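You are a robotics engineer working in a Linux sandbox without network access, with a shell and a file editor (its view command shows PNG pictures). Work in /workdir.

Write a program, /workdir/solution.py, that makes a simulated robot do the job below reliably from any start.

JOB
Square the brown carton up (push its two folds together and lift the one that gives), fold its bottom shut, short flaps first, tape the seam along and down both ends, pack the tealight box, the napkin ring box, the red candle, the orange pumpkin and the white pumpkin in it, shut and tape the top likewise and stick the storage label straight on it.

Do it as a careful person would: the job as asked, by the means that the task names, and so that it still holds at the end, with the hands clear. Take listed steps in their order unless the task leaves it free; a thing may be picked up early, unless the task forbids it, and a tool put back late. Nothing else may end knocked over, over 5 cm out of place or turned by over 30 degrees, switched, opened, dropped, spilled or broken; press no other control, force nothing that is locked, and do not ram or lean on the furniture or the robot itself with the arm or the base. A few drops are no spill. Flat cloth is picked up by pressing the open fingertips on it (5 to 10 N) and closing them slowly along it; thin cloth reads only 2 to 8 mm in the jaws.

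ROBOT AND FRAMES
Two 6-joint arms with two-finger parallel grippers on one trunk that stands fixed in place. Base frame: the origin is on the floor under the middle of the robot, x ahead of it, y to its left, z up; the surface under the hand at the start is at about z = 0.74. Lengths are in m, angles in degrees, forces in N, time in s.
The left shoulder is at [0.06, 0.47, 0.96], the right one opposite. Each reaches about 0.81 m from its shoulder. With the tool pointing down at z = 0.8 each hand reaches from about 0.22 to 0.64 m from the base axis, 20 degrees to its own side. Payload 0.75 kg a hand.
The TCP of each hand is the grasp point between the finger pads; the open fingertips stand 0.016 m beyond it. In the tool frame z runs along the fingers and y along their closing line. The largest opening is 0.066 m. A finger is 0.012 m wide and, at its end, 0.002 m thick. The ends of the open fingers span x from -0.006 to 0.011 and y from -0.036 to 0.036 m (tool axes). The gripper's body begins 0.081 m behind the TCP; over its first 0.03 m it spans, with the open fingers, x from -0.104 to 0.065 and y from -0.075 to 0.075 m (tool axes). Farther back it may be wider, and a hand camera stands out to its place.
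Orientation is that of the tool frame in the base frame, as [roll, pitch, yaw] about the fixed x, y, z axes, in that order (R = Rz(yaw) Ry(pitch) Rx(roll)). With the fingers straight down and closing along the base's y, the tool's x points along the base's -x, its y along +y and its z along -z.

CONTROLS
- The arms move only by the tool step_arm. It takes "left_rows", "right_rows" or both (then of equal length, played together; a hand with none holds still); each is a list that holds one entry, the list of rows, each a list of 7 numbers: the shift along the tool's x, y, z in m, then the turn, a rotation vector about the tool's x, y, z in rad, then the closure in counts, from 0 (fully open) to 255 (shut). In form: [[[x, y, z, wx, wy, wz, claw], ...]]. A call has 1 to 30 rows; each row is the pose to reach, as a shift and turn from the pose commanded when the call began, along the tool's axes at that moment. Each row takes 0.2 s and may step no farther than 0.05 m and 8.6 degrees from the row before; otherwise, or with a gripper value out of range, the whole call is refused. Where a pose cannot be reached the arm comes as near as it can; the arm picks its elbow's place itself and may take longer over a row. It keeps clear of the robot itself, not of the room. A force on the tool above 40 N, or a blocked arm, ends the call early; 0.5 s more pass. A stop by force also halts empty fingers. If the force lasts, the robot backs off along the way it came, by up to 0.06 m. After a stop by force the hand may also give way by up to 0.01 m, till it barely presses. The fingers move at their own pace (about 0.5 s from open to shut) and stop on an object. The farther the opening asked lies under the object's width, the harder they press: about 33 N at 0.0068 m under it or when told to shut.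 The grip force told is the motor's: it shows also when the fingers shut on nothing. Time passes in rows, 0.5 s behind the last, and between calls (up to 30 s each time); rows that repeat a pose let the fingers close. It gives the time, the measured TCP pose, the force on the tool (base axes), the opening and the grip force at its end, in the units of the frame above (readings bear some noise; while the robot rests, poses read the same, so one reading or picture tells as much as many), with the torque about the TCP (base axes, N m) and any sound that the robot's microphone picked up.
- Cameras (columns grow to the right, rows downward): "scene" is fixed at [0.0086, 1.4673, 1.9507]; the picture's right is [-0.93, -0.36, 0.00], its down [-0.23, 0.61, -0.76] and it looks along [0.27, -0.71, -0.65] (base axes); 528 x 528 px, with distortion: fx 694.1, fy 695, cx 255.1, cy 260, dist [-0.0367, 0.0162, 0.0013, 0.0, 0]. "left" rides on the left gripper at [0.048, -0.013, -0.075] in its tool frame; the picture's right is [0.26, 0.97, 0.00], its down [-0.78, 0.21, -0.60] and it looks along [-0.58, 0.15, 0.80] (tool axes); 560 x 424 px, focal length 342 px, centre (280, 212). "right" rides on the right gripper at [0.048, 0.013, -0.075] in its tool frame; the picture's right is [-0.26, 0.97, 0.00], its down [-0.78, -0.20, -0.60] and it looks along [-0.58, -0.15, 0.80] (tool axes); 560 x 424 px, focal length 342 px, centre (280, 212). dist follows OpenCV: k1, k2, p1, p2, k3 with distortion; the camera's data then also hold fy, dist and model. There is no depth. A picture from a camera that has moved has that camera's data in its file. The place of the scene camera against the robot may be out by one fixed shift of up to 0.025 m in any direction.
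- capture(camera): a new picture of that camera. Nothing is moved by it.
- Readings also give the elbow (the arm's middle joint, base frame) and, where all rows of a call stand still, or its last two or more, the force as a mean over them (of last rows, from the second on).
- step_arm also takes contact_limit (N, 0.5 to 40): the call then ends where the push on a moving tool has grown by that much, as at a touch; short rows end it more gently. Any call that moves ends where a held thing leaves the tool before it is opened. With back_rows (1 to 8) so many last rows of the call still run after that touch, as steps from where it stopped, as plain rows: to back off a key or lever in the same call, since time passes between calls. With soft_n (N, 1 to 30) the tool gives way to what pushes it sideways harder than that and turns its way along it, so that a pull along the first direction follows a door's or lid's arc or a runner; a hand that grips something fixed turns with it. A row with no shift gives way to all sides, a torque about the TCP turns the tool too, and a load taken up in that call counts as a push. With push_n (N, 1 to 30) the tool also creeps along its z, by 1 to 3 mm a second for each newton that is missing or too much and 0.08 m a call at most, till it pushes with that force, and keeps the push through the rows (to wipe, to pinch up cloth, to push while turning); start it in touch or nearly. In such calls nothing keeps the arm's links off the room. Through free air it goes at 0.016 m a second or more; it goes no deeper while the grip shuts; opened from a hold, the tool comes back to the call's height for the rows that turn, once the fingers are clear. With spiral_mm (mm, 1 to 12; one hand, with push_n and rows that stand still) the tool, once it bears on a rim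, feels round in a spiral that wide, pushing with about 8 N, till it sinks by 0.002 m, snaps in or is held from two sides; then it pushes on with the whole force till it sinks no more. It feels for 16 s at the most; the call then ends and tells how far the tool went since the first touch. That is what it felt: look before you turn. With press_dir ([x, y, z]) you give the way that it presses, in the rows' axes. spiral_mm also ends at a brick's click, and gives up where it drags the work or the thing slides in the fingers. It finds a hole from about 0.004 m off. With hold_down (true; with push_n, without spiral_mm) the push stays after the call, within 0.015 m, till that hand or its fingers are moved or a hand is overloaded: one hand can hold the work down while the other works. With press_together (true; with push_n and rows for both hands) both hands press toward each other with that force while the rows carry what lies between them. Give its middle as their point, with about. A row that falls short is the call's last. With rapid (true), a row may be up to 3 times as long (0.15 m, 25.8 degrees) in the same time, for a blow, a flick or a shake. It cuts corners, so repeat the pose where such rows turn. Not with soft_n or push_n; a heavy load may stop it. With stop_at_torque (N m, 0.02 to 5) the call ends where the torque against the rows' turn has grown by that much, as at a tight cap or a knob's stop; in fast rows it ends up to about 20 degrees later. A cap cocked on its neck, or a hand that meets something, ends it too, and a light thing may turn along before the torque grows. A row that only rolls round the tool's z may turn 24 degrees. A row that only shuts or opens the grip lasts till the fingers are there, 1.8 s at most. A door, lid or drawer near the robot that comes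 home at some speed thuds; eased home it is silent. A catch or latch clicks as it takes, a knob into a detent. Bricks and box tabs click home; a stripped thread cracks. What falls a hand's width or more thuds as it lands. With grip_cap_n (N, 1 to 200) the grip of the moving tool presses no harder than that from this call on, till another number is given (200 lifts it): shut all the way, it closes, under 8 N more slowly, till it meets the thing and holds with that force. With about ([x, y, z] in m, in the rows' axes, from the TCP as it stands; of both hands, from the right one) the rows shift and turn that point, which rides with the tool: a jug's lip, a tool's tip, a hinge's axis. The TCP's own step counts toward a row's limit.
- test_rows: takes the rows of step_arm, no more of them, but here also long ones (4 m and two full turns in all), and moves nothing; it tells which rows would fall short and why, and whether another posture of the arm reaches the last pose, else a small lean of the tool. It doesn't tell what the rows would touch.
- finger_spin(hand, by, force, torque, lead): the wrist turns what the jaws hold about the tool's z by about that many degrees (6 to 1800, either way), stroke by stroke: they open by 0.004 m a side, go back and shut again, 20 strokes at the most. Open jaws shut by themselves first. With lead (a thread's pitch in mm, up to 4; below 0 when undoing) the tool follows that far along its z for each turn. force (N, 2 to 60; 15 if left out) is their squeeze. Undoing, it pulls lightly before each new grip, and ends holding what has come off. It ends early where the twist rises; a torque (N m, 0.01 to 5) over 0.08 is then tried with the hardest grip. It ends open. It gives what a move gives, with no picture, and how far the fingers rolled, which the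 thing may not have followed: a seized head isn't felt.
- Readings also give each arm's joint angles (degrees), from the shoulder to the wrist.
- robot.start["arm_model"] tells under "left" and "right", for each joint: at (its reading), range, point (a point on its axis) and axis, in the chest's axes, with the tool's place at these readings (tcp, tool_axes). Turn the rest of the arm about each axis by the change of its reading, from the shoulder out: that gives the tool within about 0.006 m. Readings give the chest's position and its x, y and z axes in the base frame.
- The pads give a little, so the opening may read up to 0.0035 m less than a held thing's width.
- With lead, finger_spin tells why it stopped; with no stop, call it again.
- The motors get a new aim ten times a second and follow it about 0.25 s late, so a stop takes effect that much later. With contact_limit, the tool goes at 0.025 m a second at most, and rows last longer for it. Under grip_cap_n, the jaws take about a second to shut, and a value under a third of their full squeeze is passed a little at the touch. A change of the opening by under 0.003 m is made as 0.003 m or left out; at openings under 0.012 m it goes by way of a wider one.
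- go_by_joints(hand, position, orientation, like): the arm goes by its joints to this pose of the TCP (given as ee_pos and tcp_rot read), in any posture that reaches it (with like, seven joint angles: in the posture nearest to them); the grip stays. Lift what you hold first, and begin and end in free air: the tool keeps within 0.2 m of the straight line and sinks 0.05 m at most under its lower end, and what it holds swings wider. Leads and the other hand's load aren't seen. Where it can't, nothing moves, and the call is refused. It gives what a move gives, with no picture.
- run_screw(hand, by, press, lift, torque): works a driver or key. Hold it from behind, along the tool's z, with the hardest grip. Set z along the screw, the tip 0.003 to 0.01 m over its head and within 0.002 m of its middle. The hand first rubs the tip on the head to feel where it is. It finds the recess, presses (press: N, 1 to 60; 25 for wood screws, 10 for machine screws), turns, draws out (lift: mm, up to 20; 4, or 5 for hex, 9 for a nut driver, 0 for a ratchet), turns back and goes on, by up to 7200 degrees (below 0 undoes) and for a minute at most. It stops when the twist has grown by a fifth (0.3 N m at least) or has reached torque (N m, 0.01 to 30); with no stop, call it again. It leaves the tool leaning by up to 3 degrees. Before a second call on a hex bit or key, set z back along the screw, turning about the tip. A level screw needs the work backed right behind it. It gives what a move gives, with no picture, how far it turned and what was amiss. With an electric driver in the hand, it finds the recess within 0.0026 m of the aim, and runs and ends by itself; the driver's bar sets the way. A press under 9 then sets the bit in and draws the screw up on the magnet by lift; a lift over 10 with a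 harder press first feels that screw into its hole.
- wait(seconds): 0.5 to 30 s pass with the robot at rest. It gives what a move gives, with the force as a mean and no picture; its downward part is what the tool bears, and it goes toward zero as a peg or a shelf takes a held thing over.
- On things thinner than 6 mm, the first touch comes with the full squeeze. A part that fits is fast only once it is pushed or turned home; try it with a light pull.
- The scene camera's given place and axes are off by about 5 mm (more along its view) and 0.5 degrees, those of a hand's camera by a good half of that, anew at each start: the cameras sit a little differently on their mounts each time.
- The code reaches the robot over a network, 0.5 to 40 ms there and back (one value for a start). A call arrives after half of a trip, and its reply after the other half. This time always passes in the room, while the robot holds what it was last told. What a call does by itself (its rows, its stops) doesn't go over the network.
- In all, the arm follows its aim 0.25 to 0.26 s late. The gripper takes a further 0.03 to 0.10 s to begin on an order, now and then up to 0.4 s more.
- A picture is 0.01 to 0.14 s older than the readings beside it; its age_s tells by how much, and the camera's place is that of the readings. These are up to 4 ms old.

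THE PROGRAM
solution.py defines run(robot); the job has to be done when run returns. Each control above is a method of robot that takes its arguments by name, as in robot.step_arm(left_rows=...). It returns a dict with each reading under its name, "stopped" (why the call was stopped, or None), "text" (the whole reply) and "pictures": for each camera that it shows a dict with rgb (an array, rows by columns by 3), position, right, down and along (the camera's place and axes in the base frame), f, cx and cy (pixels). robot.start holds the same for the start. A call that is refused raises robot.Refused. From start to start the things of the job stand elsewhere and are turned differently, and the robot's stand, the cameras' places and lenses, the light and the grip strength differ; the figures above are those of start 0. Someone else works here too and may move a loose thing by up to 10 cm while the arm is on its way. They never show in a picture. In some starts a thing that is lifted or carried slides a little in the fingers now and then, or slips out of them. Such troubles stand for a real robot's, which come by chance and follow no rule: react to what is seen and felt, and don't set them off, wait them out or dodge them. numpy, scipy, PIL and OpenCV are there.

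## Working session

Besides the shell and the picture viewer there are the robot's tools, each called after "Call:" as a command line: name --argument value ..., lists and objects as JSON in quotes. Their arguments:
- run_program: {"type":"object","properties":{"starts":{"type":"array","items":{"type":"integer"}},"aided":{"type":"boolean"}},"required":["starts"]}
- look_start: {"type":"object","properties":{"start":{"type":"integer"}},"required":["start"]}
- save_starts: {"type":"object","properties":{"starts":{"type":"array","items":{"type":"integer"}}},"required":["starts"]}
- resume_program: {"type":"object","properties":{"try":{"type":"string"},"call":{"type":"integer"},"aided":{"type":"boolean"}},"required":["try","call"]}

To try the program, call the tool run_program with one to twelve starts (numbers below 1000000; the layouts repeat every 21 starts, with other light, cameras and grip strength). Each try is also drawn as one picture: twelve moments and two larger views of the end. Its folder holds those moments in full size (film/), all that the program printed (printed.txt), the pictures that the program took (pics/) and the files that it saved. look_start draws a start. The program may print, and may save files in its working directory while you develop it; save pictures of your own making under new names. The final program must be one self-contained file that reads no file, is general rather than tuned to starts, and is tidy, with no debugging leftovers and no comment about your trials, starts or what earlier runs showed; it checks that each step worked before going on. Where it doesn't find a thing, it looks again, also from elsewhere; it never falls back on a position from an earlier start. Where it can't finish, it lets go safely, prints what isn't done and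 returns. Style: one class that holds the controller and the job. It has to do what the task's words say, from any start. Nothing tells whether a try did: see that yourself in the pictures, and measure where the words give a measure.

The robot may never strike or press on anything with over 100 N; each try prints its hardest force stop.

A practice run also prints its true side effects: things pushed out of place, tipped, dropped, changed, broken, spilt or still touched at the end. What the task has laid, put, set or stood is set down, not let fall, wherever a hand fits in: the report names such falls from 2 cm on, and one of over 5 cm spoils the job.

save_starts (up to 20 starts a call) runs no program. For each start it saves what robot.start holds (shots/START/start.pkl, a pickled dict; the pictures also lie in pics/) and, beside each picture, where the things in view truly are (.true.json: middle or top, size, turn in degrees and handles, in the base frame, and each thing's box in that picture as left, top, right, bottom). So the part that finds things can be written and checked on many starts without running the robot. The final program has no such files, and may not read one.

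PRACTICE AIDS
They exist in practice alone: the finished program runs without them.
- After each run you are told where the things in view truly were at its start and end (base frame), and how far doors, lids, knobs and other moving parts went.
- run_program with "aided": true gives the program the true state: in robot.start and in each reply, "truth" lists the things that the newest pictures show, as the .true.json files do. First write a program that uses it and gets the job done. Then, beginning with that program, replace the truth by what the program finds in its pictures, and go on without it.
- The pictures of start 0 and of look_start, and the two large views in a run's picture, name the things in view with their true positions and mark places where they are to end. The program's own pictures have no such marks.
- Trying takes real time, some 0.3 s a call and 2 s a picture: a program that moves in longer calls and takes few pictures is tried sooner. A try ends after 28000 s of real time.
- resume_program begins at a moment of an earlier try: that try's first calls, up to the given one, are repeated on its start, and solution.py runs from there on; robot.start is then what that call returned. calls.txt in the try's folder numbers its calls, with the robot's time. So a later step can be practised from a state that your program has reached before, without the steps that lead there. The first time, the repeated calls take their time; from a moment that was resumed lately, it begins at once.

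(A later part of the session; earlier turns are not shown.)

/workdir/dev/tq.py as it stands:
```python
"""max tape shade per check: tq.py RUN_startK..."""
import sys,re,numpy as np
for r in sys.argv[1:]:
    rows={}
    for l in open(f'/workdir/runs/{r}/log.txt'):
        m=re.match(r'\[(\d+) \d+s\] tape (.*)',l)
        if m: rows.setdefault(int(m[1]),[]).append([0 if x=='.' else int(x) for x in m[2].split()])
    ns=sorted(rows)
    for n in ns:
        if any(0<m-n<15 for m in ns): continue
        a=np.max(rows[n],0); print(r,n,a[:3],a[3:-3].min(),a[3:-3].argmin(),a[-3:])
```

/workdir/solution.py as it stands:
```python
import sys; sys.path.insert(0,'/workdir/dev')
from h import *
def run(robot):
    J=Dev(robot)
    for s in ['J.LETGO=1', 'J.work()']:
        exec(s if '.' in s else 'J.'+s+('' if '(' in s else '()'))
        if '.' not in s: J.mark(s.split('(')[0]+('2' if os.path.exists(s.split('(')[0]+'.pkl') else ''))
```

View /tmp/v4.jpg

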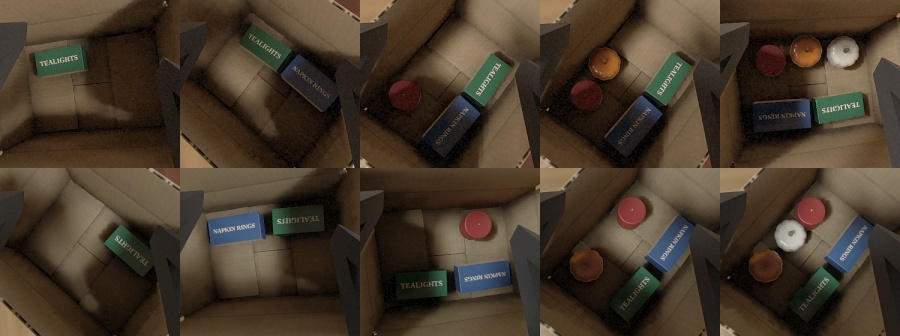

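Call:
run_program --starts '[65,72,73,74,75,76,77,78,79,80]' --aided true

```text
start 65: the program ran to its end; ended at 1459 s after 893 calls; force stops 0; side effects: none; picture: runs/114_start65/film.png
truly, at the start (base frame, m): brown carton middle [0.5, -0.015, 0.742], turned -90.0 degrees; tealight box middle [0.458, 0.287, 0.758], turned 24.0 degrees; brown carton inside top [0.45, -0.015, 0.828], turned -90.0 degrees; napkin ring box middle [0.707, 0.177, 0.76], turned -99.0 degrees; red candle middle [0.455, 0.159, 0.761], turned -153.0 degrees; orange pumpkin middle [0.454, 0.38, 0.762], turned 103.0 degrees; white pumpkin middle [0.367, 0.191, 0.762], turned 41.0 degrees; storage label middle [0.725, -0.44, 0.815], turned -90.0 degrees; brown carton back bottom flap middle [0.401, -0.185, 0.752], turned to 0.0 degrees (shut 90.0, open 0.0); brown carton front bottom flap middle [0.401, -0.015, 0.742], turned to 0.0 degrees (shut 90.0, open 0.0); brown carton right bottom flap middle [0.405, -0.22, 0.745], turned to -0.0 degrees (shut 90.0, open 0.0); brown carton left bottom flap middle [0.405, 0.02, 0.749], turned to 0.0 degrees (shut 90.0, open 0.0); brown carton back wall middle [0.5, -0.185, 0.752], turned to 178.0 degrees (shut 90.0, open 0.0); brown carton right wall middle [0.5, -0.22, 0.745], turned to 2.0 degrees (shut 90.0, open 0.0); brown carton left wall middle [0.5, 0.02, 0.749], turned to 2.0 degrees (shut 90.0, open 0.0); brown carton back top flap middle [0.599, -0.185, 0.752], turned to 0.0 degrees (shut 90.0, open 0.0)
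truly, at the end (base frame, m): brown carton middle [0.503, -0.018, 0.797], turned -61.0 degrees; storage label middle [0.463, -0.039, 0.855], turned 30.0 degrees; red tape gun middle [0.478, -0.458, 0.769], turned 10.0 degrees; brown carton right top flap middle [0.466, -0.129, 0.849], turned to 90.0 degrees (shut 90.0, open 0.0); brown carton right wall middle [0.487, -0.167, 0.797], turned to 89.9 degrees (shut 90.0, open 0.0); brown carton back top flap middle [0.39, -0.082, 0.853], turned to 90.2 degrees (shut 90.0, open 0.0); brown carton back wall middle [0.352, -0.104, 0.797], turned to 90.1 degrees (shut 90.0, open 0.0)
truly, parts that move: brown carton back bottom flap turns from 90 (shut) to 0 (open) degrees: 0 at the start, -0.1 to 90.3 on the way, 90 at the end; brown carton front bottom flap turns from 90 (shut) to 0 (open) degrees: 0 at the start, 0 to 90.3 on the way, 90 at the end; brown carton right bottom flap turns from 90 (shut) to 0 (open) degrees: -0 at the start, -0 to 128.9 on the way, 89.7 at the end; brown carton left bottom flap turns from 90 (shut) to 0 (open) degrees: 0 at the start, 0 to 131.7 on the way, 89.7 at the end; brown carton back wall turns from 90 (shut) to 0 (open) degrees: 178 at the start, 45 to 178 on the way, 90.1 at the end; brown carton right wall turns from 90 (shut) to 0 (open) degrees: 2 at the start, 2 to 135 on the way, 89.9 at the end; brown carton left wall turns from 90 (shut) to 0 (open) degrees: 2 at the start, 2 to 135 on the way, 89.9 at the end; brown carton back top flap turns from 90 (shut) to 0 (open) degrees: 0 at the start, -2.5 to 90.3 on the way, 90.2 at the end
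The carton is packed, taped and labelled.

start 72: the program ran to its end; ended at 1403 s after 830 calls; force stops 0; side effects: none; picture: runs/114_start72/film.png
truly, at the start (base frame, m): brown carton middle [0.483, 0.013, 0.742], turned -107.0 degrees; tealight box middle [0.65, 0.206, 0.758], turned -112.0 degrees; brown carton inside top [0.436, 0.028, 0.828], turned -107.0 degrees; napkin ring box middle [0.55, 0.242, 0.76], turned 53.0 degrees; red candle middle [0.406, 0.246, 0.761], turned -6.0 degrees; orange pumpkin middle [0.355, 0.376, 0.762], turned -130.0 degrees; white pumpkin middle [0.32, 0.218, 0.762], turned 137.0 degrees; storage label middle [0.669, -0.451, 0.815], turned -117.0 degrees; brown carton back bottom flap middle [0.338, -0.12, 0.752], turned to 0.0 degrees (shut 90.0, open 0.0); brown carton back wall middle [0.433, -0.149, 0.752], turned to 178.0 degrees (shut 90.0, open 0.0); brown carton left bottom flap middle [0.403, 0.075, 0.749], turned to 0.0 degrees (shut 90.0, open 0.0); brown carton front bottom flap middle [0.389, 0.042, 0.742], turned to 0.0 degrees (shut 90.0, open 0.0); brown carton left wall middle [0.493, 0.047, 0.749], turned to 2.0 degrees (shut 90.0, open 0.0); brown carton back top flap middle [0.527, -0.178, 0.752], turned to 0.0 degrees (shut 90.0, open 0.0); brown carton left top flap middle [0.584, 0.019, 0.749], turned to 0.0 degrees (shut 90.0, open 0.0); brown carton front top flap middle [0.577, -0.016, 0.742], turned to 0.0 degrees (shut 90.0, open 0.0)
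truly, at the end (base frame, m): brown carton middle [0.449, 0.02, 0.797], turned -51.0 degrees; storage label middle [0.416, -0.005, 0.855], turned 39.0 degrees; red tape gun middle [0.418, -0.421, 0.769], turned 10.0 degrees; brown carton right top flap middle [0.431, -0.096, 0.849], turned to 90.0 degrees (shut 90.0, open 0.0); brown carton right wall middle [0.458, -0.129, 0.797], turned to 89.6 degrees (shut 90.0, open 0.0); brown carton back top flap middle [0.348, -0.062, 0.853], turned to 90.2 degrees (shut 90.0, open 0.0); brown carton back wall middle [0.315, -0.09, 0.797], turned to 90.4 degrees (shut 90.0, open 0.0); brown carton left top flap middle [0.333, 0.027, 0.849], turned to 90.0 degrees (shut 90.0, open 0.0); brown carton left wall middle [0.305, 0.06, 0.797], turned to 89.6 degrees (shut 90.0, open 0.0)
truly, parts that move: brown carton back bottom flap turns from 90 (shut) to 0 (open) degrees: 0 at the start, 0 to 90.3 on the way, 90 at the end; brown carton back wall turns from 90 (shut) to 0 (open) degrees: 178 at the start, 45 to 178 on the way, 90.4 at the end; brown carton left bottom flap turns from 90 (shut) to 0 (open) degrees: 0 at the start, 0 to 122.6 on the way, 89.7 at the end; brown carton front bottom flap turns from 90 (shut) to 0 (open) degrees: 0 at the start, 0 to 90.3 on the way, 90 at the end; brown carton left wall turns from 90 (shut) to 0 (open) degrees: 2 at the start, 2 to 135 on the way, 89.6 at the end; brown carton back top flap turns from 90 (shut) to 0 (open) degrees: 0 at the start, -2.6 to 90.3 on the way, 90.2 at the end; brown carton left top flap turns from 90 (shut) to 0 (open) degrees: 0 at the start, 0 to 124.4 on the way, 90 at the end; brown carton front top flap turns from 90 (shut) to 0 (open) degrees: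 0 at the start, 0 to 90.3 on the way, 90.3 at the end
The carton is packed, taped and labelled.

start 73: the program ran to its end; ended at 1354 s after 789 calls; force stops 0; side effects: none; picture: runs/114_start73/film.png
truly, at the start (base frame, m): brown carton middle [0.403, 0.0, 0.742], turned -77.0 degrees; tealight box middle [0.553, 0.243, 0.758], turned -178.0 degrees; brown carton inside top [0.355, -0.011, 0.828], turned -77.0 degrees; napkin ring box middle [0.443, 0.306, 0.76], turned -58.0 degrees; red candle middle [0.569, 0.336, 0.761], turned 131.0 degrees; orange pumpkin middle [0.606, 0.121, 0.762], turned -98.0 degrees; white pumpkin middle [0.291, 0.288, 0.762], turned 126.0 degrees; storage label middle [0.71, -0.354, 0.815], turned -64.0 degrees; brown carton front bottom flap middle [0.307, -0.022, 0.742], turned to 0.0 degrees (shut 90.0, open 0.0); brown carton left bottom flap middle [0.303, 0.013, 0.749], turned to 0.0 degrees (shut 90.0, open 0.0); brown carton left wall middle [0.395, 0.034, 0.749], turned to 2.0 degrees (shut 90.0, open 0.0); brown carton back bottom flap middle [0.345, -0.188, 0.752], turned to 0.0 degrees (shut 90.0, open 0.0); brown carton back wall middle [0.441, -0.166, 0.752], turned to 178.0 degrees (shut 90.0, open 0.0); brown carton left top flap middle [0.488, 0.055, 0.749], turned to 0.0 degrees (shut 90.0, open 0.0); brown carton front top flap middle [0.5, 0.022, 0.742], turned to 0.0 degrees (shut 90.0, open 0.0); brown carton back top flap middle [0.537, -0.144, 0.752], turned to 0.0 degrees (shut 90.0, open 0.0)
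truly, at the end (base frame, m): brown carton middle [0.436, 0.012, 0.797], turned -53.0 degrees; storage label middle [0.402, -0.016, 0.855], turned 37.0 degrees; red tape gun middle [0.415, -0.425, 0.769], turned 4.0 degrees; brown carton right top flap middle [0.414, -0.105, 0.849], turned to 90.0 degrees (shut 90.0, open 0.0); brown carton right wall middle [0.441, -0.139, 0.797], turned to 88.9 degrees (shut 90.0, open 0.0); brown carton back top flap middle [0.333, -0.07, 0.853], turned to 90.2 degrees (shut 90.0, open 0.0); brown carton back wall middle [0.299, -0.096, 0.797], turned to 91.1 degrees (shut 90.0, open 0.0)
truly, parts that move: brown carton front bottom flap turns from 90 (shut) to 0 (open) degrees: 0 at the start, 0 to 90.3 on the way, 90 at the end; brown carton left bottom flap turns from 90 (shut) to 0 (open) degrees: 0 at the start, 0 to 131.7 on the way, 89.7 at the end; brown carton left wall turns from 90 (shut) to 0 (open) degrees: 2 at the start, 2 to 135 on the way, 88.9 at the end; brown carton back bottom flap turns from 90 (shut) to 0 (open) degrees: 0 at the start, 0 to 90.3 on the way, 90 at the end; brown carton back wall turns from 90 (shut) to 0 (open) degrees: 178 at the start, 45 to 178 on the way, 91.1 at the end; brown carton left top flap turns from 90 (shut) to 0 (open) degrees: 0 at the start, 0 to 129.7 on the way, 90 at the end; brown carton front top flap turns from 90 (shut) to 0 (open) degrees: 0 at the start, 0 to 90.3 on the way, 90.3 at the end; brown carton back top flap turns from 90 (shut) to 0 (open) degrees: 0 at the start, -2.4 to 90.3 on the way, 90.2 at the end
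The carton is packed, taped and labelled.

start 74: the program ran to its end; ended at 3550 s after 2064 calls; force stops 0; side effects: none; picture: runs/114_start74/film.png
truly, at the start (base frame, m): tealight box middle [0.656, 0.138, 0.758], turned 88.0 degrees; brown carton inside top [0.359, -0.003, 0.828], turned -84.0 degrees; napkin ring box middle [0.544, 0.237, 0.76], turned 60.0 degrees; red candle middle [0.441, 0.315, 0.761], turned -170.0 degrees; orange pumpkin middle [0.374, 0.185, 0.762], turned -168.0 degrees; white pumpkin middle [0.324, 0.282, 0.762], turned 1.0 degrees; storage label middle [0.658, -0.342, 0.815], turned -89.0 degrees; brown carton back wall middle [0.426, -0.167, 0.752], turned to 178.0 degrees (shut 90.0, open 0.0); brown carton back bottom flap middle [0.328, -0.177, 0.752], turned to 0.0 degrees (shut 90.0, open 0.0); brown carton back top flap middle [0.525, -0.156, 0.752], turned to 0.0 degrees (shut 90.0, open 0.0); brown carton front bottom flap middle [0.31, -0.008, 0.742], turned to 0.0 degrees (shut 90.0, open 0.0); brown carton left wall middle [0.405, 0.037, 0.749], turned to 2.0 degrees (shut 90.0, open 0.0); brown carton left bottom flap middle [0.31, 0.027, 0.749], turned to 0.0 degrees (shut 90.0, open 0.0); brown carton front top flap middle [0.507, 0.013, 0.742], turned to 0.0 degrees (shut 90.0, open 0.0); brown carton left top flap middle [0.499, 0.047, 0.749], turned to 0.0 degrees (shut 90.0, open 0.0); red tape gun middle [0.418, -0.378, 0.769], turned 17.0 degrees
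truly, at the end (base frame, m): brown carton middle [0.447, 0.015, 0.797], turned -53.0 degrees; napkin ring box middle [0.376, -0.11, 0.767], turned -51.0 degrees; red candle middle [0.416, -0.013, 0.764], turned -128.0 degrees; white pumpkin middle [0.465, -0.063, 0.77], turned 36.0 degrees; storage label middle [0.658, -0.342, 0.815], turned -89.0 degrees; brown carton right top flap middle [0.425, -0.102, 0.85], turned to 88.3 degrees (shut 90.0, open 0.0); brown carton back top flap middle [0.337, -0.071, 0.879], turned to 53.1 degrees (shut 90.0, open 0.0); brown carton right wall middle [0.451, -0.136, 0.797], turned to 88.8 degrees (shut 90.0, open 0.0); brown carton back wall middle [0.31, -0.092, 0.797], turned to 91.2 degrees (shut 90.0, open 0.0); brown carton left top flap middle [0.331, 0.025, 0.85], turned to 88.3 degrees (shut 90.0, open 0.0)
truly, parts that move: brown carton back wall turns from 90 (shut) to 0 (open) degrees: 178 at the start, 45 to 178 on the way, 91.2 at the end; brown carton back bottom flap turns from 90 (shut) to 0 (open) degrees: 0 at the start, -0.1 to 90.3 on the way, 90 at the end; brown carton back top flap turns from 90 (shut) to 0 (open) degrees: 0 at the start, -2.5 to 90.3 on the way, 53.1 at the end; brown carton front bottom flap turns from 90 (shut) to 0 (open) degrees: 0 at the start, 0 to 90.3 on the way, 90 at the end; brown carton left wall turns from 90 (shut) to 0 (open) degrees: 2 at the start, 2 to 135 on the way, 88.8 at the end; brown carton left bottom flap turns from 90 (shut) to 0 (open) degrees: 0 at the start, 0 to 132.3 on the way, 89.7 at the end; brown carton front top flap turns from 90 (shut) to 0 (open) degrees: 0 at the start, 0 to 90.3 on the way, 53.1 at the end; brown carton left top flap turns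 from 90 (shut) to 0 (open) degrees: 0 at the start, 0 to 131 on the way, 88.3 at the end
Not done: tape the top; lay the label on; press the label on; bring the hands clear; put the tape gun back.

start 75: the program ran to its end; ended at 1446 s after 861 calls; force stops 0; side effects: none; picture: runs/114_start75/film.png
truly, at the start (base frame, m): brown carton middle [0.382, -0.047, 0.742], turned -89.0 degrees; tealight box middle [0.538, 0.394, 0.758], turned -141.0 degrees; brown carton inside top [0.332, -0.048, 0.828], turned -89.0 degrees; napkin ring box middle [0.443, 0.178, 0.76], turned 45.0 degrees; red candle middle [0.516, 0.282, 0.761], turned -59.0 degrees; orange pumpkin middle [0.676, 0.152, 0.762], turned -144.0 degrees; white pumpkin middle [0.359, 0.427, 0.762], turned 52.0 degrees; storage label middle [0.692, -0.413, 0.815], turned -81.0 degrees; brown carton front bottom flap middle [0.283, -0.049, 0.742], turned to 0.0 degrees (shut 90.0, open 0.0); brown carton back bottom flap middle [0.287, -0.219, 0.752], turned to 0.0 degrees (shut 90.0, open 0.0); brown carton back wall middle [0.386, -0.216, 0.752], turned to 178.0 degrees (shut 90.0, open 0.0); brown carton left bottom flap middle [0.286, -0.014, 0.749], turned to 0.0 degrees (shut 90.0, open 0.0); brown carton left wall middle [0.381, -0.012, 0.749], turned to 2.0 degrees (shut 90.0, open 0.0); brown carton front top flap middle [0.481, -0.044, 0.742], turned to 0.0 degrees (shut 90.0, open 0.0); brown carton back top flap middle [0.485, -0.214, 0.752], turned to 0.0 degrees (shut 90.0, open 0.0); brown carton left top flap middle [0.476, -0.009, 0.749], turned to 0.0 degrees (shut 90.0, open 0.0)
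truly, at the end (base frame, m): brown carton middle [0.434, 0.015, 0.797], turned -54.0 degrees; storage label middle [0.328, -0.062, 0.855], turned 36.0 degrees; red tape gun middle [0.432, -0.507, 0.769], turned 2.0 degrees; brown carton right top flap middle [0.41, -0.103, 0.849], turned to 89.9 degrees (shut 90.0, open 0.0); brown carton right wall middle [0.436, -0.137, 0.797], turned to 87.7 degrees (shut 90.0, open 0.0); brown carton back top flap middle [0.332, -0.067, 0.853], turned to 90.2 degrees (shut 90.0, open 0.0); brown carton back wall middle [0.297, -0.092, 0.797], turned to 92.3 degrees (shut 90.0, open 0.0); brown carton left top flap middle [0.32, 0.026, 0.849], turned to 89.9 degrees (shut 90.0, open 0.0); brown carton left wall middle [0.294, 0.06, 0.797], turned to 87.7 degrees (shut 90.0, open 0.0)
truly, parts that move: brown carton front bottom flap turns from 90 (shut) to 0 (open) degrees: 0 at the start, -0.4 to 90.3 on the way, 90 at the end; brown carton back bottom flap turns from 90 (shut) to 0 (open) degrees: 0 at the start, -1.1 to 90.3 on the way, 90 at the end; brown carton back wall turns from 90 (shut) to 0 (open) degrees: 178 at the start, 46.9 to 178 on the way, 92.3 at the end; brown carton left bottom flap turns from 90 (shut) to 0 (open) degrees: 0 at the start, 0 to 128.3 on the way, 89.7 at the end; brown carton left wall turns from 90 (shut) to 0 (open) degrees: 2 at the start, 2 to 133.1 on the way, 87.7 at the end; brown carton front top flap turns from 90 (shut) to 0 (open) degrees: 0 at the start, -0.2 to 90.3 on the way, 90.2 at the end; brown carton back top flap turns from 90 (shut) to 0 (open) degrees: 0 at the start, -2.4 to 90.3 on the way, 90.2 at the end; brown carton left top flap turns from 90 (shut) to 0 (open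) degrees: 0 at the start, 0 to 130.6 on the way, 89.9 at the end
The carton is packed, taped and labelled.

start 76: the program ran to its end; ended at 1342 s after 807 calls; force stops 0; side effects: none; picture: runs/114_start76/film.png
truly, at the start (base frame, m): brown carton middle [0.391, 0.14, 0.742], turned -94.0 degrees; tealight box middle [0.391, 0.502, 0.758], turned -53.0 degrees; brown carton inside top [0.342, 0.143, 0.828], turned -94.0 degrees; napkin ring box middle [0.628, 0.128, 0.76], turned 115.0 degrees; red candle middle [0.603, 0.23, 0.761], turned -4.0 degrees; orange pumpkin middle [0.509, 0.358, 0.762], turned 2.0 degrees; white pumpkin middle [0.293, 0.501, 0.762], turned -118.0 degrees; storage label middle [0.649, -0.373, 0.815], turned -125.0 degrees; brown carton back wall middle [0.379, -0.03, 0.752], turned to 178.0 degrees (shut 90.0, open 0.0); brown carton back bottom flap middle [0.281, -0.023, 0.752], turned to 0.0 degrees (shut 90.0, open 0.0); brown carton back top flap middle [0.478, -0.037, 0.752], turned to 0.0 degrees (shut 90.0, open 0.0); brown carton front bottom flap middle [0.292, 0.147, 0.742], turned to 0.0 degrees (shut 90.0, open 0.0); brown carton left wall middle [0.394, 0.175, 0.749], turned to 2.0 degrees (shut 90.0, open 0.0); brown carton left bottom flap middle [0.299, 0.182, 0.749], turned to 0.0 degrees (shut 90.0, open 0.0); brown carton front top flap middle [0.49, 0.133, 0.742], turned to 0.0 degrees (shut 90.0, open 0.0); brown carton left top flap middle [0.488, 0.168, 0.749], turned to 0.0 degrees (shut 90.0, open 0.0)
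truly, at the end (base frame, m): brown carton middle [0.437, 0.015, 0.797], turned -53.0 degrees; storage label middle [0.402, -0.014, 0.855], turned 36.0 degrees; red tape gun middle [0.399, -0.35, 0.769], turned 27.0 degrees; brown carton right top flap middle [0.416, -0.103, 0.849], turned to 90.0 degrees (shut 90.0, open 0.0); brown carton right wall middle [0.443, -0.137, 0.797], turned to 87.8 degrees (shut 90.0, open 0.0); brown carton back top flap middle [0.337, -0.069, 0.853], turned to 90.2 degrees (shut 90.0, open 0.0); brown carton back wall middle [0.303, -0.095, 0.797], turned to 92.2 degrees (shut 90.0, open 0.0); label feeder middle [0.67, -0.388, 0.777], turned -125.0 degrees
truly, parts that move: brown carton back wall turns from 90 (shut) to 0 (open) degrees: 178 at the start, 46.5 to 178 on the way, 92.2 at the end; brown carton back bottom flap turns from 90 (shut) to 0 (open) degrees: 0 at the start, -1.2 to 90.3 on the way, 90 at the end; brown carton back top flap turns from 90 (shut) to 0 (open) degrees: 0 at the start, -2.5 to 90.3 on the way, 90.2 at the end; brown carton front bottom flap turns from 90 (shut) to 0 (open) degrees: 0 at the start, -0.8 to 90.3 on the way, 90 at the end; brown carton left wall turns from 90 (shut) to 0 (open) degrees: 2 at the start, 2 to 133.5 on the way, 87.8 at the end; brown carton left bottom flap turns from 90 (shut) to 0 (open) degrees: 0 at the start, 0 to 131 on the way, 89.7 at the end; brown carton front top flap turns from 90 (shut) to 0 (open) degrees: 0 at the start, -0.1 to 90.3 on the way, 90.3 at the end; brown carton left top flap turns from 90 (shut) to 0 (open) degrees: 0 at the start, 0 to 117.8 on the way, 90 at the end
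The carton is packed, taped and labelled.

start 77: the program ran to its end; ended at 1372 s after 850 calls; force stops 1, the hardest at 40 N; side effects: none; picture: runs/114_start77/film.png
truly, at the start (base frame, m): brown carton middle [0.402, 0.058, 0.742], turned -82.0 degrees; tealight box middle [0.469, 0.409, 0.758], turned -164.0 degrees; brown carton inside top [0.353, 0.052, 0.828], turned -82.0 degrees; napkin ring box middle [0.606, 0.21, 0.76], turned 94.0 degrees; red candle middle [0.72, 0.197, 0.761], turned 51.0 degrees; orange pumpkin middle [0.444, 0.285, 0.762], turned 29.0 degrees; white pumpkin middle [0.631, 0.329, 0.762], turned 18.0 degrees; storage label middle [0.667, -0.313, 0.815], turned -110.0 degrees; brown carton back bottom flap middle [0.326, -0.123, 0.752], turned to 0.0 degrees (shut 90.0, open 0.0); brown carton front bottom flap middle [0.304, 0.045, 0.742], turned to 0.0 degrees (shut 90.0, open 0.0); brown carton left bottom flap middle [0.303, 0.081, 0.749], turned to 0.0 degrees (shut 90.0, open 0.0); brown carton right bottom flap middle [0.335, -0.157, 0.745], turned to -0.0 degrees (shut 90.0, open 0.0); brown carton left wall middle [0.397, 0.093, 0.749], turned to 2.0 degrees (shut 90.0, open 0.0); brown carton back wall middle [0.424, -0.11, 0.752], turned to 178.0 degrees (shut 90.0, open 0.0); brown carton left top flap middle [0.491, 0.106, 0.749], turned to 0.0 degrees (shut 90.0, open 0.0); brown carton right wall middle [0.429, -0.145, 0.745], turned to 2.0 degrees (shut 90.0, open 0.0)
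truly, at the end (base frame, m): brown carton middle [0.503, -0.088, 0.797], turned -66.0 degrees; storage label middle [0.463, -0.103, 0.855], turned 24.0 degrees; red tape gun middle [0.403, -0.386, 0.769], turned 11.0 degrees; brown carton right top flap middle [0.455, -0.196, 0.849], turned to 90.0 degrees (shut 90.0, open 0.0); brown carton right wall middle [0.472, -0.235, 0.797], turned to 89.8 degrees (shut 90.0, open 0.0); brown carton back top flap middle [0.384, -0.141, 0.853], turned to 90.2 degrees (shut 90.0, open 0.0); brown carton back wall middle [0.344, -0.159, 0.797], turned to 90.2 degrees (shut 90.0, open 0.0); brown carton front top flap middle [0.463, -0.106, 0.853], turned to 90.3 degrees (shut 90.0, open 0.0); brown carton left top flap middle [0.392, -0.052, 0.849], turned to 90.0 degrees (shut 90.0, open 0.0)
truly, parts that move: brown carton back bottom flap turns from 90 (shut) to 0 (open) degrees: 0 at the start, -0.1 to 90.3 on the way, 90 at the end; brown carton front bottom flap turns from 90 (shut) to 0 (open) degrees: 0 at the start, 0 to 90.3 on the way, 90 at the end; brown carton left bottom flap turns from 90 (shut) to 0 (open) degrees: 0 at the start, -0.1 to 128.2 on the way, 89.7 at the end; brown carton right bottom flap turns from 90 (shut) to 0 (open) degrees: -0 at the start, -0 to 126.9 on the way, 89.7 at the end; brown carton left wall turns from 90 (shut) to 0 (open) degrees: 2 at the start, 2 to 135 on the way, 89.8 at the end; brown carton back wall turns from 90 (shut) to 0 (open) degrees: 178 at the start, 45 to 178 on the way, 90.2 at the end; brown carton left top flap turns from 90 (shut) to 0 (open) degrees: 0 at the start, 0 to 127.5 on the way, 90 at the end; brown carton right wall turns from 90 (shut) to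 0 (open) degrees: 2 at the start, 2 to 135 on the way, 89.8 at the end
The carton is packed, taped and labelled.

start 78: the program ran to its end; ended at 1861 s after 1043 calls; force stops 1, the hardest at 40 N; side effects: none; picture: runs/114_start78/film.png
truly, at the start (base frame, m): brown carton middle [0.45, 0.085, 0.742], turned -90.0 degrees; tealight box middle [0.649, 0.204, 0.758], turned -11.0 degrees; brown carton inside top [0.4, 0.085, 0.828], turned -90.0 degrees; napkin ring box middle [0.511, 0.484, 0.76], turned -28.0 degrees; red candle middle [0.639, 0.375, 0.761], turned 73.0 degrees; orange pumpkin middle [0.489, 0.307, 0.762], turned -167.0 degrees; white pumpkin middle [0.638, 0.295, 0.762], turned 14.0 degrees; storage label middle [0.675, -0.34, 0.815], turned -90.0 degrees; brown carton back bottom flap middle [0.351, -0.085, 0.752], turned to 0.0 degrees (shut 90.0, open 0.0); brown carton right bottom flap middle [0.355, -0.12, 0.745], turned to -0.0 degrees (shut 90.0, open 0.0); brown carton front bottom flap middle [0.351, 0.085, 0.742], turned to 0.0 degrees (shut 90.0, open 0.0); brown carton left bottom flap middle [0.355, 0.12, 0.749], turned to 0.0 degrees (shut 90.0, open 0.0); brown carton back wall middle [0.45, -0.085, 0.752], turned to 178.0 degrees (shut 90.0, open 0.0); brown carton right wall middle [0.45, -0.12, 0.745], turned to 2.0 degrees (shut 90.0, open 0.0); brown carton left wall middle [0.45, 0.12, 0.749], turned to 2.0 degrees (shut 90.0, open 0.0); brown carton back top flap middle [0.549, -0.085, 0.752], turned to 0.0 degrees (shut 90.0, open 0.0)
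truly, at the end (base frame, m): brown carton middle [0.357, 0.09, 0.797], turned 5.0 degrees; storage label middle [0.675, -0.34, 0.815], turned -90.0 degrees; red tape gun middle [0.425, -0.361, 0.769], turned 10.0 degrees; brown carton front top flap middle [0.361, 0.047, 0.853], turned to 90.1 degrees (shut 90.0, open 0.0); brown carton back wall middle [0.372, -0.083, 0.798], turned to 90.2 degrees (shut 90.0, open 0.0); brown carton back top flap middle [0.369, -0.04, 0.853], turned to 90.0 degrees (shut 90.0, open 0.0)
truly, parts that move: brown carton back bottom flap turns from 90 (shut) to 0 (open) degrees: 0 at the start, 0 to 90.3 on the way, 90 at the end; brown carton right bottom flap turns from 90 (shut) to 0 (open) degrees: -0 at the start, -0 to 127.1 on the way, 89.7 at the end; brown carton front bottom flap turns from 90 (shut) to 0 (open) degrees: 0 at the start, 0 to 90.3 on the way, 90 at the end; brown carton left bottom flap turns from 90 (shut) to 0 (open) degrees: 0 at the start, -0.2 to 128.8 on the way, 89.7 at the end; brown carton back wall turns from 90 (shut) to 0 (open) degrees: 178 at the start, 45 to 178 on the way, 90.2 at the end; brown carton right wall turns from 90 (shut) to 0 (open) degrees: 2 at the start, 2 to 135 on the way, 89.8 at the end; brown carton left wall turns from 90 (shut) to 0 (open) degrees: 2 at the start, 2 to 135 on the way, 89.8 at the end; brown carton back top flap turns from 90 (shut) to 0 (open) degrees: 0 at the start, -2.5 to 90.3 on the way, 90 at the end
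Not done: tape the top; lay the label on; press the label on; bring the hands clear.

start 79: the program ran to its end; ended at 1795 s after 1000 calls; force stops 0; side effects: none; picture: runs/114_start79/film.png
truly, at the start (base frame, m): brown carton middle [0.334, 0.22, 0.742], turned -90.0 degrees; tealight box middle [0.561, -0.015, 0.758], turned -138.0 degrees; brown carton inside top [0.285, 0.22, 0.828], turned -90.0 degrees; napkin ring box middle [0.564, 0.512, 0.76], turned 162.0 degrees; red candle middle [0.63, 0.305, 0.761], turned 127.0 degrees; orange pumpkin middle [0.373, 0.469, 0.762], turned -108.0 degrees; white pumpkin middle [0.543, 0.411, 0.762], turned 179.0 degrees; storage label middle [0.665, -0.175, 0.815], turned -82.0 degrees; brown carton back wall middle [0.335, 0.05, 0.752], turned to 178.0 degrees (shut 90.0, open 0.0); brown carton back bottom flap middle [0.236, 0.05, 0.752], turned to 0.0 degrees (shut 90.0, open 0.0); brown carton right bottom flap middle [0.24, 0.015, 0.745], turned to -0.0 degrees (shut 90.0, open 0.0); brown carton back top flap middle [0.434, 0.051, 0.752], turned to 0.0 degrees (shut 90.0, open 0.0); brown carton right top flap middle [0.43, 0.016, 0.745], turned to -0.0 degrees (shut 90.0, open 0.0); brown carton front bottom flap middle [0.236, 0.22, 0.742], turned to 0.0 degrees (shut 90.0, open 0.0); brown carton left bottom flap middle [0.239, 0.255, 0.749], turned to 0.0 degrees (shut 90.0, open 0.0); brown carton left wall middle [0.334, 0.255, 0.749], turned to 2.0 degrees (shut 90.0, open 0.0)
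truly, at the end (base frame, m): brown carton middle [0.429, 0.112, 0.797], turned -53.0 degrees; storage label middle [0.324, 0.032, 0.855], turned 37.0 degrees; brown carton left top flap middle [0.314, 0.121, 0.849], turned to 89.9 degrees (shut 90.0, open 0.0); brown carton left wall middle [0.287, 0.154, 0.797], turned to 88.9 degrees (shut 90.0, open 0.0); brown carton front top flap middle [0.394, 0.085, 0.853], turned to 90.2 degrees (shut 90.0, open 0.0); red tape gun middle [0.403, -0.174, 0.769], turned 6.0 degrees; brown carton back top flap middle [0.327, 0.03, 0.853], turned to 90.2 degrees (shut 90.0, open 0.0)
truly, parts that move: brown carton back wall turns from 90 (shut) to 0 (open) degrees: 178 at the start, 45.1 to 178 on the way, 91.1 at the end; brown carton back bottom flap turns from 90 (shut) to 0 (open) degrees: 0 at the start, 0 to 90.3 on the way, 90 at the end; brown carton right bottom flap turns from 90 (shut) to 0 (open) degrees: -0 at the start, -0 to 127 on the way, 89.7 at the end; brown carton back top flap turns from 90 (shut) to 0 (open) degrees: 0 at the start, -2.5 to 90.3 on the way, 90.2 at the end; brown carton right top flap turns from 90 (shut) to 0 (open) degrees: -0 at the start, -0 to 127.5 on the way, 89.9 at the end; brown carton front bottom flap turns from 90 (shut) to 0 (open) degrees: 0 at the start, 0 to 90.3 on the way, 90 at the end; brown carton left bottom flap turns from 90 (shut) to 0 (open) degrees: 0 at the start, 0 to 127.8 on the way, 89.7 at the end; brown carton left wall turns from 90 (shut) to 0 (open) degrees: 2 at the start, 2 to 134.9 on the way, 88.9 at the end
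The carton is packed, taped and labelled.

start 80: the program ran to its end; ended at 1366 s after 838 calls; force stops 0; side effects: none; picture: runs/114_start80/film.png
truly, at the start (base frame, m): brown carton middle [0.414, 0.062, 0.742], turned -96.0 degrees; tealight box middle [0.466, 0.255, 0.758], turned 103.0 degrees; brown carton inside top [0.365, 0.068, 0.828], turned -96.0 degrees; napkin ring box middle [0.37, 0.392, 0.76], turned -96.0 degrees; red candle middle [0.509, 0.5, 0.761], turned 37.0 degrees; orange pumpkin middle [0.675, 0.176, 0.762], turned -17.0 degrees; white pumpkin middle [0.611, 0.39, 0.762], turned -118.0 degrees; storage label middle [0.668, -0.324, 0.815], turned -88.0 degrees; brown carton back bottom flap middle [0.297, -0.096, 0.752], turned to 0.0 degrees (shut 90.0, open 0.0); brown carton back wall middle [0.395, -0.107, 0.752], turned to 178.0 degrees (shut 90.0, open 0.0); brown carton front bottom flap middle [0.316, 0.073, 0.742], turned to 0.0 degrees (shut 90.0, open 0.0); brown carton left bottom flap middle [0.324, 0.108, 0.749], turned to 0.0 degrees (shut 90.0, open 0.0); brown carton left wall middle [0.418, 0.097, 0.749], turned to 2.0 degrees (shut 90.0, open 0.0); brown carton back top flap middle [0.493, -0.118, 0.752], turned to 0.0 degrees (shut 90.0, open 0.0); brown carton front top flap middle [0.512, 0.051, 0.742], turned to 0.0 degrees (shut 90.0, open 0.0); brown carton left top flap middle [0.512, 0.086, 0.749], turned to 0.0 degrees (shut 90.0, open 0.0)
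truly, at the end (base frame, m): brown carton middle [0.447, 0.014, 0.797], turned -52.0 degrees; storage label middle [0.413, -0.011, 0.855], turned 38.0 degrees; red tape gun middle [0.413, -0.387, 0.769], turned -5.0 degrees; brown carton right top flap middle [0.426, -0.102, 0.849], turned to 90.0 degrees (shut 90.0, open 0.0); brown carton right wall middle [0.453, -0.136, 0.797], turned to 89.5 degrees (shut 90.0, open 0.0); brown carton back top flap middle [0.344, -0.066, 0.853], turned to 90.2 degrees (shut 90.0, open 0.0); brown carton back wall middle [0.31, -0.093, 0.797], turned to 90.5 degrees (shut 90.0, open 0.0)
truly, parts that move: brown carton back bottom flap turns from 90 (shut) to 0 (open) degrees: 0 at the start, 0 to 90.3 on the way, 90 at the end; brown carton back wall turns from 90 (shut) to 0 (open) degrees: 178 at the start, 45.3 to 178 on the way, 90.5 at the end; brown carton front bottom flap turns from 90 (shut) to 0 (open) degrees: 0 at the start, 0 to 90.3 on the way, 90 at the end; brown carton left bottom flap turns from 90 (shut) to 0 (open) degrees: 0 at the start, 0 to 128.8 on the way, 89.7 at the end; brown carton left wall turns from 90 (shut) to 0 (open) degrees: 2 at the start, 2 to 134.7 on the way, 89.5 at the end; brown carton back top flap turns from 90 (shut) to 0 (open) degrees: 0 at the start, -2.4 to 90.3 on the way, 90.2 at the end; brown carton front top flap turns from 90 (shut) to 0 (open) degrees: 0 at the start, 0 to 90.3 on the way, 90.3 at the end; brown carton left top flap turns from 90 (shut) to 0 (open) degrees: 0 at the start, 0 to 122.8 on the way, 90 at the end
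The carton is packed, taped and labelled.
```

```bash
cd /workdir; cp dev/final_113.py solution.py; for r in runs/114_*; do echo "== $r"; grep -aE "TROUBLE|!!" $r/log.txt | cut -c1-260 | head -12; done
```

```text
== runs/114_start65
[332] !! step_arm None ['heard: snap']
[390] !! step_arm None ["left hand out of reach, approached as far as the arm can: row 8 (row 8: the arm can't take that pose from this posture; short by 0.006 m and 3.0 degrees)"]
[787] !! step_arm None ['heard: snap']
== runs/114_start72
[310] !! step_arm None ['heard: snap']
[742] !! step_arm None ['heard: snap']
== runs/114_start73
[303] !! step_arm None ['heard: snap']
[705] !! step_arm None ['heard: snap']
== runs/114_start74
[220] !! step_arm stopped in row 8 (right hand): the held thing left the tool; the commanded pose is now the measured one []
[222 354s] TROUBLE 1 seal a move fell short: stopped in row 8 (right hand): the held thing left the tool; the commanded pose is now the measured one @ seal:2578 tape_seam:2064 ready_gun:2048 fetch_gun:1857 move:634 play:585
[351] !! step_arm None ['heard: snap']
[353] !! step_arm stopped in row 22 (right hand): the held thing left the tool; the commanded pose is now the measured one ['heard: thud']
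[355 596s] TROUBLE 2 seal a move fell short: stopped in row 22 (right hand): the held thing left the tool; the commanded pose is now the measured one @ seal:2580 return_gun:1869 begin:872 travel:817 swing:645 play:585
[506 880s] TROUBLE 3 seal the tape gun is not back in its place @ seal:2576 tidy_gun:1898
[660 1147s] TROUBLE 4 seal the tape gun is not back in its place @ seal:2576 tidy_gun:1898
[762 1309s] TROUBLE 5 pack_tealight the left hand has no reach for its shift @ pack:2408 shift_item:2364 take_item:2319 come_to:1282 <lambda>:2319 begin:871 plan:102 plan:865
[781 1347s] TROUBLE 6 pack_tealight the left hand has no reach for its shift @ pack:2408 shift_item:2364 take_item:2319 come_to:1282 <lambda>:2319 begin:871 plan:102 plan:865
[1181 1995s] TROUBLE 7 seal2 the tape gun is not back in its place @ seal:2576 tidy_gun:1898
[1329 2260s] TROUBLE 8 seal2 the tape gun is not back in its place @ seal:2576 tidy_gun:1898
[1468 2503s] TROUBLE 9 seal2 the tape gun is not back in its place @ seal:2576 tidy_gun:1898
== runs/114_start75
[296] !! step_arm None ['heard: snap']
[729] !! step_arm None ['heard: snap']
[786 1320s] TROUBLE 1 lay_label the carton is not where it was @ lay_label:2533 ready_to_dab:2505 check_carton:1366
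[809 1361s] TROUBLE 2 lay_label the carton is not where it was @ lay_label:2533 ready_to_dab:2505 check_carton:1366
== runs/114_start76
[293] !! step_arm None ['heard: snap']
[560] !! step_arm None ["left hand out of reach, approached as far as the arm can: row 14 (row 14: the arm can't take that pose from this posture; short by 0.001 m and 8.0 degrees)"]
[712] !! step_arm None ['heard: snap']
[762] !! step_arm None ["right hand out of reach, approached as far as the arm can: row 13 (row 13: the arm can't take that pose from this posture; short by 0.007 m and 3.0 degrees)"]
== runs/114_start77
[80] !! step_arm stopped in row 4 (left hand): the force on the tool passed its limit at 40 N (the readings are from after the stop); the commanded pose is now the measured one []
[315] !! step_arm None ['heard: snap']
[753] !! step_arm None ['heard: snap']
== runs/114_start78
[79] !! step_arm stopped in row 4 (left hand): the force on the tool passed its limit at 40 N (the readings are from after the stop); the commanded pose is now the measured one []
[304] !! step_arm None ['heard: snap']
[782] !! step_arm None ['heard: snap']
[813 1392s] TROUBLE 1 seal2 the tape does not cover the seam and both ends @ seal:2581 check_tape:2166
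[861 1480s] TROUBLE 2 seal2 the carton is not between the hands @ seal:2578 tape_seam:2063 arrange:1561 steer_carton:1595 clamp_and_lead:1647
[888 1526s] TROUBLE 3 seal2 the carton is not between the hands @ seal:2578 tape_seam:2063 arrange:1561 steer_carton:1595 clamp_and_lead:1647
[917 1599s] TROUBLE 4 seal2 the carton is not between the hands @ seal:2578 tape_seam:2063 arrange:1561 steer_carton:1595 clamp_and_lead:1647
[944 1671s] TROUBLE 5 seal2 the carton is not between the hands @ seal:2578 tape_seam:2063 arrange:1561 steer_carton:1595 clamp_and_lead:1647
[974 1719s] TROUBLE 6 seal2 the carton is not between the hands @ seal:2578 tape_seam:2063 arrange:1561 steer_carton:1595 clamp_and_lead:1647
[1002 1766s] TROUBLE 7 seal2 the carton is not between the hands @ seal:2578 tape_seam:2063 arrange:1561 steer_carton:1595 clamp_and_lead:1647
[1031 1840s] TROUBLE 8 seal2 the carton is not between the hands @ seal:2578 tape_seam:2063 arrange:1561 steer_carton:1595 clamp_and_lead:1647
== runs/114_start79
[329] !! step_arm None ['heard: snap, rip, snap']
[452 840s] TROUBLE 1 lay_down the left arm finds no free way @ lay_down:1667 arrange:1565 see_carton:1340 seen_from:1337 view_of:900 aim_camera:896 travel:817 route:790
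[854] !! step_arm None ['heard: snap']
[946 1723s] TROUBLE 2 smooth_label the carton is not where it was @ smooth_label:2549 ready_to_dab:2505 check_carton:1366
[963 1745s] TROUBLE 3 smooth_label the carton is not where it was @ smooth_label:2549 ready_to_dab:2505 check_carton:1366
== runs/114_start80
[319] !! step_arm None ['heard: snap']
[750] !! step_arm None ['heard: snap']
```

```bash
cd /workdir; cmp solution.py dev/final_113.py; cd runs/114_start78; awk -F'[][ ]' '$2>812' log.txt | grep -aE "TROUBLE|carry|down|straddle|work place|carton q" | sed -E 's/[a-z]+=[0-9.]+ //g' | cut -c1-150 | head -24; cd ../../dev; python3 tq.py 114_start78
```

```text
[813 1392s] TROUBLE 1 seal2 the tape does not cover the seam and both ends @ seal:2581 check_tape:2166
[826 1415s] carton q0.49 err [10. -4. -2.] y0.3 skew -0.2 [89. 90. 89. 90.]
[826 1415s] work place 0.43 -0.115 25.0 0.0153 t
[826 1415s] plan left straddle [array([-1., -1.]), 25, 0, -1] 33
[827 1419s] plan right straddle [array([1., 1.]), 25, -45, 1] 49
[835 1428s] carry C(495 -70 797 y-64 t90) |l e-3,-6,3 F1.3,3.5,-2 w65.9 |r e1,6,2 F-1.8,-4.9,4 w65.9
[836 1429s] carry C(477 -29 797 y-51 t90) |l e0,-4,2 F0.3,3.6,-7 w65.9 |r e-2,6,1 F2.0,-2.6,-1 w65.9
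[837 1431s] carry C(454 9 797 y-36 t90) |l e1,-3,2 F-1.2,3.7,6 w65.9 |r e-4,7,2 F3.0,-2.4,-5 w65.9
[838 1432s] carry C(428 41 797 y-22 t90) |l e2,-3,2 F-1.2,1.4,-1 w65.9 |r e-4,6,2 F2.3,-4.0,-2 w65.9
[839 1434s] carry C(400 68 797 y-7 t90) |l e3,-3,2 F0.4,-3.1,-7 w65.9 |r e-6,5,2 F2.7,-4.0,5 w65.9
[842 1438s] down C(370 92 797 y7 t90) |l e1,1,1 F1.6,-2.4,-6 w65.9 |r e0,0,0 F0.5,0.5,1 w65.6
[854 1456s] carton q0.45 err [11. -1. -0.] y0.2 skew -0.0 [89. 90. 89. 90.]
[854 1456s] plan left straddle [array([-1.,  1.]), 25, 0, -1] 39
[856 1475s] plan right straddle [array([ 1., -1.]), 25, -45, -1] 34
[861 1480s] carry C(369 91 797 y7 t90) |l e-8,-7,-2 F3.3,2.7,-1 w65.9 |r e3,3,1 F-2.6,-1.9,-5 w65.9
[861 1480s] TROUBLE 2 seal2 the carton is not between the hands @ seal:2578 tape_seam:2063 arrange:1561 steer_carton:1595 clamp_and_lead:1647
[882 1512s] carton q0.47 err [10. -3. -2.] y0.1 skew -0.3 [89. 90. 89. 90.]
[882 1512s] work place 0.43 -0.115 25.0 0.0153 t
[882 1512s] plan left straddle [array([-1.,  1.]), 25, 0, -1] 39
[883 1518s] plan right straddle [array([ 1., -1.]), 25, -45, -1] 31
[888 1526s] carry C(367 91 797 y6 t90) |l e-9,-8,-1 F3.4,2.6,0 w65.9 |r e2,6,1 F-2.1,-0.5,-7 w65.9
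[888 1526s] TROUBLE 3 seal2 the carton is not between the hands @ seal:2578 tape_seam:2063 arrange:1561 steer_carton:1595 clamp_and_lead:1647
[909 1558s] carton q0.45 err [ 9. -3. -1.] y0.2 skew -0.2 [89. 90. 89. 90.]
[909 1558s] work place 0.43 -0.115 25.0 0.0153 t
114_start78 328 [54 50 42] 64 0 [78 71 70]
114_start78 813 [45 41 49] 62 2 [67 66  8]
```

```bash
cd /workdir/runs/114_start74; awk -F'[][ ]' '$2>350 && $2<700' log.txt | grep -aE "TROUBLE|see |gun back|plan|MARK" | sed -E 's/[a-z]+=[0-9.]+ //g' | cut -c1-110 | head -48; ls v/*trouble*
```

```text
[352 578s] plan right lay [68, 0, 0] 20
[355 596s] TROUBLE 2 seal a move fell short: stopped in row 22 (right hand): the held thing left the tool; the
[357 597s] MARK trouble2
[378 639s] see tape gun m1.14 q0.67 [-4. -1.  2.] y-1
[378 639s] see tape gun m0.73 q0.25 [24.  8. -8.] y21
[378 639s] see tape gun m0.78 q0.20 [ 40.   3. -13.] y39
[378 639s] see tape gun m0.75 q0.32 [ 4.  1. -2.] y24
[378 639s] see tape gun m0.77 q0.21 [-62. 182. 145.] y-6
[378 639s] see tape gun m1.07 q0.40 [-60.  40.  61.] y-21
[378 639s] see tape gun m0.78 q0.23 [  8. 116.  61.] y14
[378 639s] see tape gun m0.77 q0.14 [-6. 96. 54.] y-13
[378 639s] see tape gun m0.68 q0.13 [-11. 105.  58.] y3
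[381 653s] see tape gun m1.35 q0.66 [-0. -5. -0.] y0
[381 653s] see tape gun m1.11 q0.22 [16. 11. -9.] y17
[381 653s] see tape gun m1.12 q0.22 [  4.  -9. -13.] y3
[381 653s] see tape gun m1.17 q0.24 [ 1. -6. -3.] y15
[381 653s] see tape gun m1.00 q0.11 [-31.  50. 146.] y-0
[381 653s] see tape gun m1.28 q0.30 [-18.  15.  58.] y-5
[381 653s] see tape gun m1.20 q0.18 [-15.   0.  62.] y20
[381 653s] see tape gun m0.90 q0.15 [-35. -18.  54.] y16
[381 653s] see tape gun m0.94 q0.15 [-37. -22.  58.] y13
[381 653s] gun back 0.4321 39.2237 [0. 0. 1.]
[382 670s] plan right drag ['right', 50, 0] 48
[395 690s] see tape gun m1.68 q0.78 [-3. -4.  4.] y0
[395 690s] gun back 0.3868 38.9775 [0. 0. 1.]
[396 695s] plan right drag ['right', 50, 0] 40
[409 714s] see tape gun m1.71 q0.75 [-2. -4.  4.] y-1
[409 714s] gun back 0.3746 42.1006 [0. 0. 1.]
[410 719s] plan right drag ['right', 50, 0] 18
[423 737s] see tape gun m1.70 q0.75 [-2. -5.  4.] y0
[423 737s] gun back 0.3652 43.998 [0. 0. 1.]
[424 742s] plan right drag ['right', 50, 0] 17
[437 761s] see tape gun m1.71 q0.77 [-2. -5.  4.] y0
[437 761s] gun back 0.3876 41.8719 [0. 0. 1.]
[438 766s] plan right drag ['right', 50, 0] 27
[451 784s] see tape gun m1.68 q0.75 [-2. -5.  4.] y0
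[451 784s] gun back 0.3651 45.9383 [0. 0. 1.]
[452 790s] plan right drag ['right', 50, 0] 16
[465 808s] see tape gun m1.70 q0.78 [-2. -4.  5.] y-0
[465 808s] gun back 0.387 43.3641 [0. 0. 1.]
[466 813s] plan right drag ['right', 50, 0] 31
[479 832s] see tape gun m1.69 q0.77 [-1. -5.  3.] y-1
[479 832s] gun back 0.3653 48.2083 [0. 0. 1.]
[480 837s] plan right drag ['right', 50, 0] 26
[493 856s] see tape gun m1.60 q0.73 [-2. -5.  2.] y-1
[496 860s] see tape gun m1.52 q0.70 [-1. -6.  2.] y-0
[496 860s] gun back 0.3662 48.342 [0. 0. 1.]
[497 866s] plan right drag ['right', 50, 0] 26
v/0223_scene_trouble.jpg
v/0356_scene_trouble.jpg
v/0507_scene_trouble.jpg
v/0661_scene_trouble.jpg
v/0763_scene_trouble.jpg
v/0782_scene_trouble.jpg
v/1182_scene_trouble.jpg
v/1330_scene_trouble.jpg
v/1469_scene_trouble.jpg
v/1611_scene_trouble.jpg
v/1750_scene_trouble.jpg
v/1895_scene_trouble.jpg
v/2037_scene_trouble.jpg
v/2055_scene_trouble.jpg
```

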